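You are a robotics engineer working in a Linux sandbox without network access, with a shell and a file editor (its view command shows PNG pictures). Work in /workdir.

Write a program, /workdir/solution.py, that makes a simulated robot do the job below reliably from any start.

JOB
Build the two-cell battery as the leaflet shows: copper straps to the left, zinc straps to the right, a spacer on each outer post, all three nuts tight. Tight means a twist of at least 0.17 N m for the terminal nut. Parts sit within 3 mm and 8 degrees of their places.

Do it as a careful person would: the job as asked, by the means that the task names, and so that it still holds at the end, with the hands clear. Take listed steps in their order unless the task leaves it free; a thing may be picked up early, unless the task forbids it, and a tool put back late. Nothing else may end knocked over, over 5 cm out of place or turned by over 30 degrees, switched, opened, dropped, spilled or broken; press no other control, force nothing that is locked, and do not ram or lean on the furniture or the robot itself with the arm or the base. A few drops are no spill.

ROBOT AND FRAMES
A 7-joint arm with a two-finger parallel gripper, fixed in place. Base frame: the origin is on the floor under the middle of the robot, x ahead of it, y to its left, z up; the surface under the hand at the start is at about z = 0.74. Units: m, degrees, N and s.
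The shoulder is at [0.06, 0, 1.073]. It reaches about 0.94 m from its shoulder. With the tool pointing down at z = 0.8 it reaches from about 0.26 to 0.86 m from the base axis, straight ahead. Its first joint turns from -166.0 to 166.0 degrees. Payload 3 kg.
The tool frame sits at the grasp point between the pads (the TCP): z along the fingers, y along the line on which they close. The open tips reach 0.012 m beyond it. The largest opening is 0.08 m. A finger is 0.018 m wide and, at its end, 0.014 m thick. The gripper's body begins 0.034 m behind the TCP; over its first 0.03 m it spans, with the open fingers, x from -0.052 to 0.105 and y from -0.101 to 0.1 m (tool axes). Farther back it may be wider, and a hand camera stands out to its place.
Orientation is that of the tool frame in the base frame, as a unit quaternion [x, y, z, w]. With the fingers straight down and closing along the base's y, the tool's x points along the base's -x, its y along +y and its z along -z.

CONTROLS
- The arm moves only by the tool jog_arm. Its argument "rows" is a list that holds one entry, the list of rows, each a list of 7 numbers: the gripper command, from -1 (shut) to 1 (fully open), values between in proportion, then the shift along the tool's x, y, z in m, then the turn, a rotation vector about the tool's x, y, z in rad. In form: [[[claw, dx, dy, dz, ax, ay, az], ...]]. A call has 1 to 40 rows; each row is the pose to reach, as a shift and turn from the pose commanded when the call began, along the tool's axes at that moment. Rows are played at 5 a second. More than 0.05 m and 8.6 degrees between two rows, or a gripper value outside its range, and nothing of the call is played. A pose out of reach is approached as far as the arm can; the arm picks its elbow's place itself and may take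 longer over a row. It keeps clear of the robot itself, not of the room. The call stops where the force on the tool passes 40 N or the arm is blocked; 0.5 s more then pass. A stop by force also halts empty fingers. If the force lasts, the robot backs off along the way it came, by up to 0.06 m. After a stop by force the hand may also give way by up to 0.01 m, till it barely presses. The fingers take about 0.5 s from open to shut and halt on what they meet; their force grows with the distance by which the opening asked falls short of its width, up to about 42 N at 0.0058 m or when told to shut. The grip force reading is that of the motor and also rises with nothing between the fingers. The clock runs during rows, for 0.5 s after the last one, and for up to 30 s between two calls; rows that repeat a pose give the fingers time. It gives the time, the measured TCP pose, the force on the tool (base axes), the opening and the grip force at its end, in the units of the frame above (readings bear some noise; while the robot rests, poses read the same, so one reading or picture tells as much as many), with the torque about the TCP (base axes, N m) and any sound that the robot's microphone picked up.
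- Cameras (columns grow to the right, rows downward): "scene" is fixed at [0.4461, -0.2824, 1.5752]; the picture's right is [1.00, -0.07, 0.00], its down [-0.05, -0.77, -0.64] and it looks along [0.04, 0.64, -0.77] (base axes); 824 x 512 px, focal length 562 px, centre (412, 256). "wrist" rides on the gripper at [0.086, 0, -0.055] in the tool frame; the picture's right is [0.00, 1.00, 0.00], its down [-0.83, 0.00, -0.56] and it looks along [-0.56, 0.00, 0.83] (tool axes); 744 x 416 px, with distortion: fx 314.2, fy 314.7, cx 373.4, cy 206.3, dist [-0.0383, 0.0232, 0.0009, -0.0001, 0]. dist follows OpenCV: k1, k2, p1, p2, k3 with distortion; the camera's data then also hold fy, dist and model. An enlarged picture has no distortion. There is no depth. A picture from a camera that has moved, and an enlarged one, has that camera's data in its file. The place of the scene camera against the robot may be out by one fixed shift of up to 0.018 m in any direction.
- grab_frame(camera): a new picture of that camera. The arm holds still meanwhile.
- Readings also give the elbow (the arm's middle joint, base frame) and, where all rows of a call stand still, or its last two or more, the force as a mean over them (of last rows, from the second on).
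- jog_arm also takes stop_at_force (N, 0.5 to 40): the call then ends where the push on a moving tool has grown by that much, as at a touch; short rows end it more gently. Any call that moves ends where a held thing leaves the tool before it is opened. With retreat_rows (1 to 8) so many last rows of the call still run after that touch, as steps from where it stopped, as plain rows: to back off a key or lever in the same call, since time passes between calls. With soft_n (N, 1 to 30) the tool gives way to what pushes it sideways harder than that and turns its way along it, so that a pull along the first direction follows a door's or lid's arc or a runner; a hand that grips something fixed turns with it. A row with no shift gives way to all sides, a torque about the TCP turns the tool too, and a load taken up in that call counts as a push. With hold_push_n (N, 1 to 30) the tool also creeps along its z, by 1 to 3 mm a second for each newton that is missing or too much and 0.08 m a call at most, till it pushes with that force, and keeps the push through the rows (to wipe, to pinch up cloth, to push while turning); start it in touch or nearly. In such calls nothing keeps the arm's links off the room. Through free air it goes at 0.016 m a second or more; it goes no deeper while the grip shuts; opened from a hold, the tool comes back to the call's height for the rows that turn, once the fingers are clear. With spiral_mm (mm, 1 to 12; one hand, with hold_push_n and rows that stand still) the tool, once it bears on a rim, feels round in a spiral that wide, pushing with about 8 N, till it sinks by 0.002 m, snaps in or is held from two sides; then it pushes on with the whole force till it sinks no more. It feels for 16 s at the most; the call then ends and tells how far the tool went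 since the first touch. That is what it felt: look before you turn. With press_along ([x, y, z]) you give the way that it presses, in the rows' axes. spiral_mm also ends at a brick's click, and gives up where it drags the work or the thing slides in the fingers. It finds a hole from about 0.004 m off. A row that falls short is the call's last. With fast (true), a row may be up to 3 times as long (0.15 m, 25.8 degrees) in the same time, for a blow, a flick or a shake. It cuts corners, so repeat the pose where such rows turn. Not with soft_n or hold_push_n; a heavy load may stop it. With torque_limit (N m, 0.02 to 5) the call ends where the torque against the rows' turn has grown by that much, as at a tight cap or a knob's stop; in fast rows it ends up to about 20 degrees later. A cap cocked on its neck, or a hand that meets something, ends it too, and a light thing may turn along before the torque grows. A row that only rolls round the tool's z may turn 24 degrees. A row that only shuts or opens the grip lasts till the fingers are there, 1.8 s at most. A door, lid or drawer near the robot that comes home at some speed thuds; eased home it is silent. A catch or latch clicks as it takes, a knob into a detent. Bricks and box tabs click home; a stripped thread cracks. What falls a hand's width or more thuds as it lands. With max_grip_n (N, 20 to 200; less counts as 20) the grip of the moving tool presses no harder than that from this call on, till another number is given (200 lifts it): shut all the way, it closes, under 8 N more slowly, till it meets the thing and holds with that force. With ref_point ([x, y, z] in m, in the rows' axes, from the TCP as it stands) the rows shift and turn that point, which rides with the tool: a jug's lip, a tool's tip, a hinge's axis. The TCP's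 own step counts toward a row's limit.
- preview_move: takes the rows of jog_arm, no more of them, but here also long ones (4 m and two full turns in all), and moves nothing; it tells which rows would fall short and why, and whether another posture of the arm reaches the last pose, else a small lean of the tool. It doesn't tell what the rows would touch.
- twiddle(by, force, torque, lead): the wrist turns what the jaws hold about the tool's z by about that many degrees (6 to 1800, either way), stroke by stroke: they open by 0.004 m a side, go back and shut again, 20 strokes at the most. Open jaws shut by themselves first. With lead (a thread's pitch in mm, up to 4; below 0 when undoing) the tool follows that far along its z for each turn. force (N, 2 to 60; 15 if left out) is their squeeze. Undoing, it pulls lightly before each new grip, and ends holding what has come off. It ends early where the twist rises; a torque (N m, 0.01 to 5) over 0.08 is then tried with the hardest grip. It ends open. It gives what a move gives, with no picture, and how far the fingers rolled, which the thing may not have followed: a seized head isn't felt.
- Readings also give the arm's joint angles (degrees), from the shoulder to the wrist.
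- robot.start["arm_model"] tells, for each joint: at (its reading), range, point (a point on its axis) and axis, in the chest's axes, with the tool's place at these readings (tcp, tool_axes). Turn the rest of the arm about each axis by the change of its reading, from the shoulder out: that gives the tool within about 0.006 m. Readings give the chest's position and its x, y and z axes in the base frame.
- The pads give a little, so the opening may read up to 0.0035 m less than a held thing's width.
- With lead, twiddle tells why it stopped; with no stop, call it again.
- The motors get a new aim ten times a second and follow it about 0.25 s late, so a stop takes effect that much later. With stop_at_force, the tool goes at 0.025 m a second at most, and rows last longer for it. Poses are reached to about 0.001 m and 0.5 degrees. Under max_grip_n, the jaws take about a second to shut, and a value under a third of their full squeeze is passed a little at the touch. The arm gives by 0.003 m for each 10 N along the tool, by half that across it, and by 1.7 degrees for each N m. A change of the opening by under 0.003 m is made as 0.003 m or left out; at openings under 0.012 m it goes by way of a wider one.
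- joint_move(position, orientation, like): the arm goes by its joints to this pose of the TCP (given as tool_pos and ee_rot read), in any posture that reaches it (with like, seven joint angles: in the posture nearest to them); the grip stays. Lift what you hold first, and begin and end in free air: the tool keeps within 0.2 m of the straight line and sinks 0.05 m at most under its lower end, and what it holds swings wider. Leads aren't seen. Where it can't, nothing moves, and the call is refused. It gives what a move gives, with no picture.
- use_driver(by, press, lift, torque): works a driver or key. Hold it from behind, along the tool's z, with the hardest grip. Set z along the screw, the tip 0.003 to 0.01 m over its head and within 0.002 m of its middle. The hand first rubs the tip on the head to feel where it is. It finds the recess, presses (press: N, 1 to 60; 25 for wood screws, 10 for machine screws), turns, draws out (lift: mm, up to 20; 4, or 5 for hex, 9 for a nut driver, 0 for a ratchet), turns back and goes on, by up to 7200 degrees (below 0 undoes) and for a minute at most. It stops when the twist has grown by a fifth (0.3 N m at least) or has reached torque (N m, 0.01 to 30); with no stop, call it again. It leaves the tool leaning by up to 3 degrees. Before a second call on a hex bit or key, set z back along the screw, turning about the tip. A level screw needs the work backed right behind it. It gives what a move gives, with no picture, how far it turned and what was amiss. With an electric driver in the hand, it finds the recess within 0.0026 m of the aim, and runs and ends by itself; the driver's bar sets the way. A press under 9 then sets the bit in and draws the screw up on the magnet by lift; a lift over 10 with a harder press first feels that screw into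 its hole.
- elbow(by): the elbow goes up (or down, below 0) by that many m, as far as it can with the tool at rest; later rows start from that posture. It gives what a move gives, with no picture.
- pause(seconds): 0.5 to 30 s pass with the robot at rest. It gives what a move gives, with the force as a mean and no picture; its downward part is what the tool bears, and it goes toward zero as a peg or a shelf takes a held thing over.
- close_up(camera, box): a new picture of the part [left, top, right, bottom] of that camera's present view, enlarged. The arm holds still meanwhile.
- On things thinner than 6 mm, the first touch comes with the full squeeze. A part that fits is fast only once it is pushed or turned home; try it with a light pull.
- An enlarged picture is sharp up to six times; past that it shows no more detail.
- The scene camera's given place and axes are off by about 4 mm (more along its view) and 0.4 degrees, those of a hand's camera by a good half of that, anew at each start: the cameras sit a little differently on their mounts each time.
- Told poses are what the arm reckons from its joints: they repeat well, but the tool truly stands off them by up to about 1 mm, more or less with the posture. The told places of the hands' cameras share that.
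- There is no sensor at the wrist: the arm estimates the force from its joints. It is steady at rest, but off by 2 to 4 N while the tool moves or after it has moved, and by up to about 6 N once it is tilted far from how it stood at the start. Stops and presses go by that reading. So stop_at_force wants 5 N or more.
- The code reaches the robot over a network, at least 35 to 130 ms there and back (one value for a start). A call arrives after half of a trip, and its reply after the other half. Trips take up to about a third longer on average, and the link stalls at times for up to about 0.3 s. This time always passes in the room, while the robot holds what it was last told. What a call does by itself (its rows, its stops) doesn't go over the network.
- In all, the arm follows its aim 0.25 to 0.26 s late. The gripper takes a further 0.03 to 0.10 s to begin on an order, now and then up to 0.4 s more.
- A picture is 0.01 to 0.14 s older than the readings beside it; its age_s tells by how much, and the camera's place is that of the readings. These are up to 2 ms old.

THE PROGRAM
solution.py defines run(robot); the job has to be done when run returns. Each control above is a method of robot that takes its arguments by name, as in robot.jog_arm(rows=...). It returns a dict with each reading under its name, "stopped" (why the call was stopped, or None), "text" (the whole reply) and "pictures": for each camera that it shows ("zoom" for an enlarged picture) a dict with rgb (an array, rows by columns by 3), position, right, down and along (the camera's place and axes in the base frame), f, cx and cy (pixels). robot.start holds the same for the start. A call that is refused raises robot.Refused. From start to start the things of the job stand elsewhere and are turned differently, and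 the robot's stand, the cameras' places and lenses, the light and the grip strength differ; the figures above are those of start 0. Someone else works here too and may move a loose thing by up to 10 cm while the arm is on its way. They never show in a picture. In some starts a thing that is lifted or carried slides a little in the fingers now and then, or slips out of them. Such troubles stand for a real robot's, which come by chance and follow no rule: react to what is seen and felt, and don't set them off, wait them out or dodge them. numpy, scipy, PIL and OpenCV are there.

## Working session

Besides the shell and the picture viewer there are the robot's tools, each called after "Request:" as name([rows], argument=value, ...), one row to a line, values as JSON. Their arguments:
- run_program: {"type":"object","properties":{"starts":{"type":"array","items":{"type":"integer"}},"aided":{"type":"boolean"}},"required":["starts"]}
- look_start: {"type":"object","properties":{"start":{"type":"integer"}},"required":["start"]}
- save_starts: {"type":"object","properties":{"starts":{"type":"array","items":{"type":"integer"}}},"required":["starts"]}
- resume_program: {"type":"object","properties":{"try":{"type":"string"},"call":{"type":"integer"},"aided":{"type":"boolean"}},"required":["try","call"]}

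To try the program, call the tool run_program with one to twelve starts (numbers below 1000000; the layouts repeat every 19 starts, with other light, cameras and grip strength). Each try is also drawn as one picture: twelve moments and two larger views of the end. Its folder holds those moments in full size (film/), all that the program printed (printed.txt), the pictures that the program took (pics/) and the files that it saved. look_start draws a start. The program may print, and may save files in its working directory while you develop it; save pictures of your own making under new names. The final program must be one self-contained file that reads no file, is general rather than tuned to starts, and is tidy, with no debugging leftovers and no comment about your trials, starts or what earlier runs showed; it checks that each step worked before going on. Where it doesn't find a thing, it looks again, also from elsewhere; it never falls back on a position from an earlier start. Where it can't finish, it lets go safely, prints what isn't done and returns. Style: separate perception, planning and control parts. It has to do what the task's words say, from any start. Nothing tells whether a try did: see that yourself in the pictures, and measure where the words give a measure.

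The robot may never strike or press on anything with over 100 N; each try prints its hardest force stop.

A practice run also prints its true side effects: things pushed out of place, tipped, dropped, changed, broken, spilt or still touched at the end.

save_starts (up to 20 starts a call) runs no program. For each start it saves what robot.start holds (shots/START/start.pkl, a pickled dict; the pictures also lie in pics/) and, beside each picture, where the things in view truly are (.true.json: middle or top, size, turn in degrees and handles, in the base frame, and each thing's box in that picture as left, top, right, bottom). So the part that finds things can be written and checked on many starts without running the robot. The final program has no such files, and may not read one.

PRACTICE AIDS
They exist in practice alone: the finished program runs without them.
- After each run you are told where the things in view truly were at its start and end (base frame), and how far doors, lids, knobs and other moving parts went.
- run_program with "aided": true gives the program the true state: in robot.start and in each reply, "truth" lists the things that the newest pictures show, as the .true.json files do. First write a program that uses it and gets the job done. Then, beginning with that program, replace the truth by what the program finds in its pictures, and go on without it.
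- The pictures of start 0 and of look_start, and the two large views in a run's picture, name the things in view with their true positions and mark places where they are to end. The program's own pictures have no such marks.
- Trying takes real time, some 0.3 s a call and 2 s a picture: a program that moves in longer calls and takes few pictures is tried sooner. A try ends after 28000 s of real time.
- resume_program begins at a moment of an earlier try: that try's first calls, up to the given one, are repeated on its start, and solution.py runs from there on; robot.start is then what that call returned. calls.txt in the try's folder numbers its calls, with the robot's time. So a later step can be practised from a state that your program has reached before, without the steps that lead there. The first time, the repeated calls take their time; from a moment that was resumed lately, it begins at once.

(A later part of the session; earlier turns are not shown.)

Request:
run_program(starts=[185,186,187,188,189,190,191,192], aided=true)

```text
start 185: the program ran to its end; ended at 700 s after 307 calls; force stops 0; side effects: none; picture: runs/039_start185/film.png
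truly, at the start (base frame, m): battery jar middle [0.198, 0.681, 0.769], turned -39.0 degrees; copper sleeve middle [0.529, 0.699, 0.785], turned -160.0 degrees; porous pot middle [0.694, 0.571, 0.781], turned -80.0 degrees; zinc rod middle [0.711, 0.382, 0.797], turned -62.0 degrees; spacer washer middle [0.477, 0.352, 0.758], turned -52.0 degrees; battery jar middle [0.098, 0.63, 0.769], turned 84.0 degrees; copper sleeve middle [0.591, 0.589, 0.785], turned 2.0 degrees; porous pot middle [0.629, 0.253, 0.781], turned -127.0 degrees; zinc rod middle [0.757, 0.407, 0.797], turned -62.0 degrees; spacer washer middle [0.508, 0.313, 0.758], turned -52.0 degrees; terminal nut middle [0.277, 0.566, 0.747], turned 95.0 degrees; terminal nut middle [0.254, 0.474, 0.747], turned -130.0 degrees; terminal nut middle [0.318, 0.418, 0.747], turned -160.0 degrees; parts board middle [0.446, 0.391, 0.748], turned -52.0 degrees
truly, at the end (base frame, m): battery jar middle [0.458, 0.558, 0.781], turned -60.0 degrees; copper sleeve middle [0.516, 0.499, 0.801], turned -45.0 degrees; porous pot middle [0.529, 0.488, 0.797], turned 8.0 degrees; zinc rod middle [0.477, 0.538, 0.813], turned -45.0 degrees; spacer washer middle [0.422, 0.593, 0.848], turned 8.0 degrees; battery jar middle [0.528, 0.487, 0.781], turned 58.0 degrees; copper sleeve middle [0.446, 0.57, 0.801], turned -46.0 degrees; porous pot middle [0.458, 0.558, 0.797], turned -68.0 degrees; zinc rod middle [0.547, 0.468, 0.813], turned -45.0 degrees; spacer washer middle [0.564, 0.452, 0.844], turned 9.0 degrees; terminal nut middle [0.564, 0.451, 0.863], turned 125.0 degrees; terminal nut middle [0.493, 0.522, 0.863], turned -97.0 degrees; terminal nut middle [0.423, 0.593, 0.863], turned -161.0 degrees; parts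 board middle [0.446, 0.392, 0.748], turned -52.0 degrees; rod block middle [0.733, 0.396, 0.76], turned -62.0 degrees; leaflet middle [0.744, 0.736, 0.873], turned -42.0 degrees
truly, parts that move: lab balance tare button slides from 0 (shut) to 2 (open) mm: -0 at the start, -0 to -0 on the way, -0 at the end; lab balance side door slides from 0 (shut) to 108 (open) mm: 0 at the start, 0 to 0 on the way, 0 at the end
left copper sleeve: the copper sleeve is not where it should be
left copper sleeve: the part slipped out of the fingers
right zinc rod: the part slipped out of the fingers
left nut: the part slipped out of the fingers
The battery is built and its three nuts are tight.
real 1234 cpu 140 s 460 MB sim 700.0

start 186: the program ran to its end; ended at 854 s after 354 calls; force stops 0; side effects: none; picture: runs/039_start186/film.png
truly, at the start (base frame, m): battery jar middle [0.308, 0.432, 0.769], turned -117.0 degrees; copper sleeve middle [0.228, 0.589, 0.785], turned -65.0 degrees; porous pot middle [0.678, 0.415, 0.781], turned -57.0 degrees; zinc rod middle [0.816, 0.264, 0.797], turned -42.0 degrees; spacer washer middle [0.53, 0.279, 0.758], turned -44.0 degrees; battery jar middle [0.204, 0.47, 0.769], turned 31.0 degrees; copper sleeve middle [0.352, 0.533, 0.785], turned 34.0 degrees; porous pot middle [0.627, 0.084, 0.781], turned 14.0 degrees; zinc rod middle [0.851, 0.303, 0.797], turned -42.0 degrees; spacer washer middle [0.566, 0.244, 0.758], turned -44.0 degrees; terminal nut middle [0.43, 0.287, 0.747], turned -35.0 degrees; terminal nut middle [0.336, 0.366, 0.747], turned 137.0 degrees; terminal nut middle [0.496, 0.166, 0.747], turned -57.0 degrees; parts board middle [0.494, 0.314, 0.748], turned -44.0 degrees
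truly, at the end (base frame, m): battery jar middle [0.528, 0.416, 0.781], turned 126.0 degrees; copper sleeve middle [0.586, 0.357, 0.801], turned -46.0 degrees; porous pot middle [0.6, 0.345, 0.797], turned 8.0 degrees; zinc rod middle [0.548, 0.397, 0.813], turned -45.0 degrees; spacer washer middle [0.635, 0.31, 0.844], turned -48.0 degrees; battery jar middle [0.599, 0.345, 0.781], turned 2.0 degrees; copper sleeve middle [0.517, 0.428, 0.801], turned -45.0 degrees; porous pot middle [0.528, 0.415, 0.797], turned 90.0 degrees; zinc rod middle [0.619, 0.326, 0.813], turned -45.0 degrees; spacer washer middle [0.494, 0.451, 0.848], turned -31.0 degrees; terminal nut middle [0.635, 0.31, 0.863], turned 25.0 degrees; terminal nut middle [0.564, 0.38, 0.863], turned -172.0 degrees; terminal nut middle [0.494, 0.451, 0.863], turned -33.0 degrees; parts board middle [0.493, 0.314, 0.748], turned -44.0 degrees; rod block middle [0.833, 0.284, 0.76], turned -42.0 degrees; leaflet middle [0.834, 0.572, 0.873], turned -43.0 degrees
truly, parts that move: lab balance tare button slides from 0 (shut) to 2 (open) mm: -0 at the start, -0 to -0 on the way, -0 at the end
left jar: the part slipped out of the fingers
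right copper sleeve: the part slipped out of the fingers
right copper sleeve: the part slipped out of the fingers
right porous pot: the part slipped out of the fingers
right zinc rod: the part slipped out of the fingers
middle nut: the part slipped out of the fingers
middle nut: the part slipped out of the fingers
The battery is built and its three nuts are tight.
real 1435 cpu 162 s 410 MB sim 853.6

start 187: the program ran to its end; ended at 791 s after 342 calls; force stops 0; side effects: none; picture: runs/039_start187/film.png
truly, at the start (base frame, m): battery jar middle [0.387, 0.545, 0.769], turned -160.0 degrees; copper sleeve middle [0.273, 0.511, 0.785], turned -150.0 degrees; porous pot middle [0.668, 0.064, 0.781], turned -152.0 degrees; zinc rod middle [0.754, 0.311, 0.797], turned -50.0 degrees; spacer washer middle [0.469, 0.285, 0.758], turned -45.0 degrees; battery jar middle [0.147, 0.53, 0.769], turned -98.0 degrees; copper sleeve middle [0.339, 0.731, 0.785], turned -28.0 degrees; porous pot middle [0.773, 0.201, 0.781], turned 121.0 degrees; zinc rod middle [0.794, 0.345, 0.797], turned -50.0 degrees; spacer washer middle [0.504, 0.25, 0.758], turned -45.0 degrees; terminal nut middle [0.255, 0.403, 0.747], turned -143.0 degrees; terminal nut middle [0.293, 0.435, 0.747], turned 146.0 degrees; terminal nut middle [0.545, 0.282, 0.747], turned 6.0 degrees
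truly, at the end (base frame, m): battery jar middle [0.564, 0.38, 0.781], turned 125.0 degrees; copper sleeve middle [0.481, 0.463, 0.801], turned -45.0 degrees; porous pot middle [0.564, 0.38, 0.797], turned 60.0 degrees; zinc rod middle [0.512, 0.432, 0.813], turned -45.0 degrees; spacer washer middle [0.458, 0.487, 0.848], turned -47.0 degrees; battery jar middle [0.494, 0.451, 0.781], turned -113.0 degrees; copper sleeve middle [0.552, 0.393, 0.801], turned -45.0 degrees; porous pot middle [0.494, 0.452, 0.797], turned -164.0 degrees; zinc rod middle [0.583, 0.362, 0.813], turned -45.0 degrees; spacer washer middle [0.6, 0.346, 0.844], turned -45.0 degrees; terminal nut middle [0.529, 0.416, 0.863], turned -100.0 degrees; terminal nut middle [0.458, 0.487, 0.863], turned -153.0 degrees; terminal nut middle [0.599, 0.345, 0.863], turned 32.0 degrees; rod block middle [0.773, 0.329, 0.76], turned -50.0 degrees; parts board middle [0.433, 0.32, 0.748], turned -45.0 degrees; leaflet middle [0.784, 0.609, 0.873], turned -34.0 degrees
right copper sleeve: the part slipped out of the fingers
right copper sleeve: the part slipped out of the fingers
right porous pot: the part slipped out of the fingers
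right porous pot: the part slipped out of the fingers
The battery is built and its three nuts are tight.
real 1355 cpu 136 s 410 MB sim 791.2

start 188: the program ran to its end; ended at 854 s after 361 calls; force stops 0; side effects: none; picture: runs/039_start188/film.png
truly, at the start (base frame, m): battery jar middle [0.312, 0.754, 0.769], turned -111.0 degrees; copper sleeve middle [0.388, 0.569, 0.785], turned 161.0 degrees; porous pot middle [0.311, 0.498, 0.781], turned -85.0 degrees; zinc rod middle [0.778, 0.372, 0.797], turned -38.0 degrees; spacer washer middle [0.565, 0.329, 0.758], turned -42.0 degrees; battery jar middle [0.195, 0.606, 0.769], turned 13.0 degrees; copper sleeve middle [0.488, 0.745, 0.785], turned 91.0 degrees; porous pot middle [0.639, 0.191, 0.781], turned -89.0 degrees; zinc rod middle [0.81, 0.413, 0.797], turned -38.0 degrees; spacer washer middle [0.603, 0.295, 0.758], turned -42.0 degrees; terminal nut middle [0.434, 0.491, 0.747], turned 110.0 degrees; terminal nut middle [0.502, 0.372, 0.755], turned 148.0 degrees; terminal nut middle [0.395, 0.321, 0.747], turned -116.0 degrees
truly, at the end (base frame, m): battery jar middle [0.564, 0.451, 0.781], turned -93.0 degrees; copper sleeve middle [0.481, 0.535, 0.801], turned -45.0 degrees; porous pot middle [0.565, 0.451, 0.797], turned -55.0 degrees; zinc rod middle [0.512, 0.503, 0.813], turned -45.0 degrees; spacer washer middle [0.6, 0.416, 0.844], turned -34.0 degrees; battery jar middle [0.494, 0.522, 0.781], turned -5.0 degrees; copper sleeve middle [0.552, 0.464, 0.801], turned -45.0 degrees; porous pot middle [0.493, 0.521, 0.797], turned -14.0 degrees; zinc rod middle [0.582, 0.432, 0.813], turned -45.0 degrees; spacer washer middle [0.459, 0.558, 0.848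], turned 19.0 degrees; terminal nut middle [0.6, 0.416, 0.863], turned -176.0 degrees; terminal nut middle [0.458, 0.557, 0.863], turned -164.0 degrees; terminal nut middle [0.529, 0.486, 0.863], turned -66.0 degrees; parts board middle [0.513, 0.331, 0.748], turned -11.0 degrees; rod block middle [0.793, 0.393, 0.76], turned -38.0 degrees; leaflet middle [0.74, 0.725, 0.873], turned -44.0 degrees
truly, parts that move: lab balance tare button slides from 0 (shut) to 2 (open) mm: -0 at the start, -0 to -0 on the way, -0 at the end; lab balance side door slides from 0 (shut) to 108 (open) mm: 0 at the start, 0 to 0 on the way, 0 at the end
left copper sleeve: the part slipped out of the fingers
right porous pot: the part slipped out of the fingers
right spacer: the part slipped out of the fingers
left zinc rod: the part slipped out of the fingers
left nut: the part slipped out of the fingers
right nut: the part slipped out of the fingers
The battery is built and its three nuts are tight.
real 1479 cpu 193 s 424 MB sim 854.1

start 189: the program ran to its end; ended at 880 s after 276 calls; force stops 0; side effects: cell jar broken; picture: runs/039_start189/film.png
truly, at the start (base frame, m): battery jar middle [0.369, 0.328, 0.769], turned -21.0 degrees; copper sleeve middle [0.405, 0.668, 0.785], turned 72.0 degrees; porous pot middle [0.912, 0.31, 0.781], turned -122.0 degrees; zinc rod middle [0.716, 0.144, 0.797], turned -34.0 degrees; spacer washer middle [0.536, 0.294, 0.758], turned -44.0 degrees; battery jar middle [0.319, 0.432, 0.769], turned 162.0 degrees; copper sleeve middle [0.56, 0.583, 0.785], turned 135.0 degrees; porous pot middle [0.623, 0.13, 0.781], turned -14.0 degrees; zinc rod middle [0.745, 0.188, 0.797], turned -34.0 degrees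; spacer washer middle [0.572, 0.26, 0.758], turned -44.0 degrees; terminal nut middle [0.453, 0.366, 0.755], turned 172.0 degrees; terminal nut middle [0.518, 0.396, 0.747], turned -173.0 degrees; terminal nut middle [0.467, 0.267, 0.747], turned -121.0 degrees
truly, at the end (base frame, m): copper sleeve middle [0.405, 0.668, 0.785], turned 72.0 degrees; porous pot middle [0.912, 0.31, 0.781], turned -122.0 degrees; zinc rod middle [0.716, 0.144, 0.797], turned -34.0 degrees; spacer washer middle [0.536, 0.295, 0.758], turned -44.0 degrees; battery jar middle [0.565, 0.451, 0.781], turned 162.0 degrees; copper sleeve middle [0.56, 0.583, 0.785], turned 135.0 degrees; porous pot middle [0.623, 0.13, 0.781], turned -14.0 degrees; zinc rod middle [0.745, 0.188, 0.797], turned -34.0 degrees; spacer washer middle [0.572, 0.26, 0.758], turned -44.0 degrees; terminal nut middle [0.464, 0.377, 0.755], turned 168.0 degrees; terminal nut middle [0.518, 0.396, 0.747], turned -173.0 degrees; terminal nut middle [0.467, 0.267, 0.747], turned -121.0 degrees; rod block middle [0.73, 0.167, 0.76], turned -34.0 degrees; parts board middle [0.5, 0.33, 0.748], turned -44.0 degrees; leaflet middle [0.738, 0.677, 0.873], turned -52.0 degrees
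right jar: the part slipped out of the fingers
Stopped: there is no jar that the hand can get at
Not done: right jar, left copper sleeve, right copper sleeve, left porous pot, right porous pot, left spacer, right spacer, left zinc rod, right zinc rod, left nut, middle nut, right nut
real 1604 cpu 456 s 400 MB sim 879.8

start 190: the program ran to its end; ended at 709 s after 301 calls; force stops 0; side effects: none; picture: runs/039_start190/film.png
truly, at the start (base frame, m): battery jar middle [0.373, 0.368, 0.769], turned 110.0 degrees; copper sleeve middle [0.436, 0.468, 0.785], turned -138.0 degrees; porous pot middle [0.671, 0.38, 0.781], turned -132.0 degrees; zinc rod middle [0.751, 0.125, 0.797], turned -58.0 degrees; spacer washer middle [0.511, 0.155, 0.758], turned -46.0 degrees; battery jar middle [0.354, 0.496, 0.769], turned -52.0 degrees; copper sleeve middle [0.387, 0.617, 0.785], turned 36.0 degrees; porous pot middle [0.56, 0.009, 0.781], turned 111.0 degrees; zinc rod middle [0.795, 0.153, 0.797], turned -58.0 degrees; spacer washer middle [0.545, 0.119, 0.758], turned -46.0 degrees; terminal nut middle [0.451, 0.307, 0.747], turned 159.0 degrees; terminal nut middle [0.329, 0.309, 0.747], turned 9.0 degrees; terminal nut middle [0.503, 0.24, 0.747], turned 42.0 degrees; safety spectacles middle [-0.005, 0.644, 0.924], turned -55.0 degrees; weight tray middle [0.148, 0.743, 0.907], turned -45.0 degrees
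truly, at the end (base frame, m): battery jar middle [0.529, 0.345, 0.781], turned -145.0 degrees; copper sleeve middle [0.587, 0.286, 0.801], turned -45.0 degrees; porous pot middle [0.599, 0.274, 0.797], turned -72.0 degrees; zinc rod middle [0.618, 0.256, 0.813], turned -45.0 degrees; spacer washer middle [0.493, 0.381, 0.848], turned -46.0 degrees; battery jar middle [0.6, 0.275, 0.781], turned -54.0 degrees; copper sleeve middle [0.517, 0.358, 0.801], turned -45.0 degrees; porous pot middle [0.529, 0.345, 0.797], turned -159.0 degrees; zinc rod middle [0.548, 0.326, 0.813], turned -45.0 degrees; spacer washer middle [0.635, 0.239, 0.844], turned -34.0 degrees; terminal nut middle [0.635, 0.239, 0.863], turned 80.0 degrees; terminal nut middle [0.493, 0.381, 0.863], turned -15.0 degrees; terminal nut middle [0.564, 0.31, 0.863], turned 131.0 degrees; parts board middle [0.476, 0.191, 0.748], turned -46.0 degrees; rod block middle [0.772, 0.139, 0.76], turned -57.0 degrees; leaflet middle [0.721, 0.584, 0.873], turned -59.0 degrees
truly, parts that move: lab balance tare button slides from 0 (shut) to 2 (open) mm: -0 at the start, -0 to -0 on the way, -0 at the end; lab balance side door slides from 0 (shut) to 108 (open) mm: 0 at the start, 0 to 0 on the way, 0 at the end
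left jar: the jar is not where it should be
left copper sleeve: the part slipped out of the fingers
right porous pot: the part slipped out of the fingers
The battery is built and its three nuts are tight.
real 1225 cpu 129 s 409 MB sim 709.1

start 191: the program ran to its end; ended at 593 s after 276 calls; force stops 0; side effects: none; picture: runs/039_start191/film.png
truly, at the start (base frame, m): battery jar middle [0.1, 0.586, 0.769], turned 120.0 degrees; copper sleeve middle [0.342, 0.305, 0.785], turned -64.0 degrees; porous pot middle [0.713, 0.453, 0.781], turned -43.0 degrees; zinc rod middle [0.644, 0.3, 0.797], turned -72.0 degrees; spacer washer middle [0.433, 0.32, 0.758], turned -45.0 degrees; battery jar middle [0.244, 0.568, 0.769], turned 87.0 degrees; copper sleeve middle [0.544, 0.534, 0.785], turned -54.0 degrees; porous pot middle [0.52, 0.22, 0.781], turned 17.0 degrees; zinc rod middle [0.693, 0.316, 0.797], turned -72.0 degrees; spacer washer middle [0.469, 0.285, 0.758], turned -45.0 degrees; terminal nut middle [0.355, 0.502, 0.747], turned -53.0 degrees; terminal nut middle [0.38, 0.444, 0.747], turned 144.0 degrees; terminal nut middle [0.416, 0.385, 0.749], turned 28.0 degrees; parts board middle [0.398, 0.356, 0.748], turned -45.0 degrees
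truly, at the end (base frame, m): battery jar middle [0.529, 0.416, 0.781], turned 86.0 degrees; copper sleeve middle [0.446, 0.499, 0.801], turned -45.0 degrees; porous pot middle [0.529, 0.415, 0.797], turned 16.0 degrees; zinc rod middle [0.477, 0.467, 0.813], turned -45.0 degrees; spacer washer middle [0.564, 0.381, 0.844], turned -15.0 degrees; battery jar middle [0.459, 0.486, 0.781], turned 67.0 degrees; copper sleeve middle [0.517, 0.429, 0.801], turned -45.0 degrees; porous pot middle [0.459, 0.487, 0.797], turned 77.0 degrees; zinc rod middle [0.548, 0.397, 0.813], turned -45.0 degrees; spacer washer middle [0.423, 0.522, 0.848], turned 15.0 degrees; terminal nut middle [0.423, 0.522, 0.863], turned -114.0 degrees; terminal nut middle [0.494, 0.451, 0.863], turned -178.0 degrees; terminal nut middle [0.564, 0.38, 0.863], turned 137.0 degrees; rod block middle [0.668, 0.309, 0.76], turned -72.0 degrees; parts board middle [0.398, 0.355, 0.748], turned -45.0 degrees; leaflet middle [0.776, 0.625, 0.873], turned -43.0 degrees
right jar: the part slipped out of the fingers
The battery is built and its three nuts are tight.
real 1051 cpu 105 s 443 MB sim 592.9

start 192: the program ran to its end; ended at 671 s after 299 calls; force stops 0; side effects: none; picture: runs/039_start192/film.png
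truly, at the start (base frame, m): battery jar middle [0.191, 0.472, 0.769], turned 12.0 degrees; copper sleeve middle [0.402, 0.591, 0.785], turned -10.0 degrees; porous pot middle [0.525, 0.171, 0.781], turned 120.0 degrees; zinc rod middle [0.699, 0.228, 0.797], turned -47.0 degrees; spacer washer middle [0.474, 0.137, 0.758], turned -45.0 degrees; battery jar middle [0.276, 0.223, 0.769], turned -133.0 degrees; copper sleeve middle [0.264, 0.375, 0.785], turned 36.0 degrees; porous pot middle [0.579, 0.078, 0.781], turned -73.0 degrees; zinc rod middle [0.737, 0.264, 0.797], turned -47.0 degrees; spacer washer middle [0.509, 0.101, 0.758], turned -45.0 degrees; terminal nut middle [0.351, 0.327, 0.747], turned -33.0 degrees; terminal nut middle [0.299, 0.287, 0.747], turned -140.0 degrees; terminal nut middle [0.371, 0.135, 0.747], turned -72.0 degrees; parts board middle [0.438, 0.172, 0.748], turned -45.0 degrees
truly, at the end (base frame, m): battery jar middle [0.564, 0.238, 0.781], turned -33.0 degrees; copper sleeve middle [0.552, 0.252, 0.801], turned -45.0 degrees; porous pot middle [0.494, 0.31, 0.797], turned -166.0 degrees; zinc rod middle [0.583, 0.221, 0.813], turned -45.0 degrees; spacer washer middle [0.458, 0.345, 0.848], turned -49.0 degrees; battery jar middle [0.493, 0.31, 0.781], turned -104.0 degrees; copper sleeve middle [0.482, 0.323, 0.801], turned -45.0 degrees; porous pot middle [0.564, 0.239, 0.797], turned 2.0 degrees; zinc rod middle [0.512, 0.291, 0.813], turned -45.0 degrees; spacer washer middle [0.6, 0.203, 0.844], turned -46.0 degrees; terminal nut middle [0.529, 0.274, 0.863], turned -34.0 degrees; terminal nut middle [0.458, 0.345, 0.863], turned -95.0 degrees; terminal nut middle [0.6, 0.204, 0.863], turned -10.0 degrees; rod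 block middle [0.717, 0.247, 0.76], turned -47.0 degrees; parts board middle [0.438, 0.172, 0.748], turned -45.0 degrees; leaflet middle [0.747, 0.506, 0.873], turned -51.0 degrees
truly, parts that move: lab balance side door slides from 0 (shut) to 108 (open) mm: 0 at the start, 0 to 0 on the way, 0 at the end
left jar: the part slipped out of the fingers
left jar: the jar is not where it should be
right jar: the part slipped out of the fingers
The battery is built and its three nuts are tight.
real 1190 cpu 121 s 379 MB sim 670.6
```

```bash
cd /workdir; ls runs | tail -20; cat dev/sum.sh; cat dev/lg.sh; wc -l dev/src/*.py
```

```text
034_start180
034_start181
034_start182
034_start183
034_start184
035_start173
036_start183
036_start184
037_start183
037_start184
038_start183
038_start184
039_start185
039_start186
039_start187
039_start188
039_start189
039_start190
039_start191
039_start192
#!/bin/bash
# sum.sh run... : plans and setbacks in brief
for r in "$@"; do echo "--- $r"; awk '/^== /{printf "%s%s%s", (n++?" | ":""), substr($2,1,1) substr($3,1,3), ($0~/STAGE/?"*":"")} /hold_push/{printf " GROPE"} /^!! /{printf " <%s>", substr($0,index($0,":")+2,28)} /locate_held/{h++} /^== /{h=0} /locate_held/&&h>2{printf "+"} END{print ""}' runs/$r/log.txt; done
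#!/bin/bash
# lg.sh run from-pattern nlines : compact log excerpt
grep -A$3 -m1 -E "$2" runs/$1/log.txt | sed -e "s/{'stop_at_force': 8.0}/feel/" -e 's/ j=\[[^]]*\]//' -e 's/STOP stopped in/STOP/' -e 's/: the force on the tool changed by as much.*/ touch/' -e 's/, / /g' | cut -c1-${4:-170}
   103 dev/src/10_geometry.py
   272 dev/src/20_shapes.py
    96 dev/src/25_scene.py
   294 dev/src/30_vision.py
   335 dev/src/35_search.py
   171 dev/src/40_planning.py
   390 dev/src/45_grasps.py
   192 dev/src/50_arm.py
   223 dev/src/60_lookout.py
   279 dev/src/70_job.py
  2355 total
```

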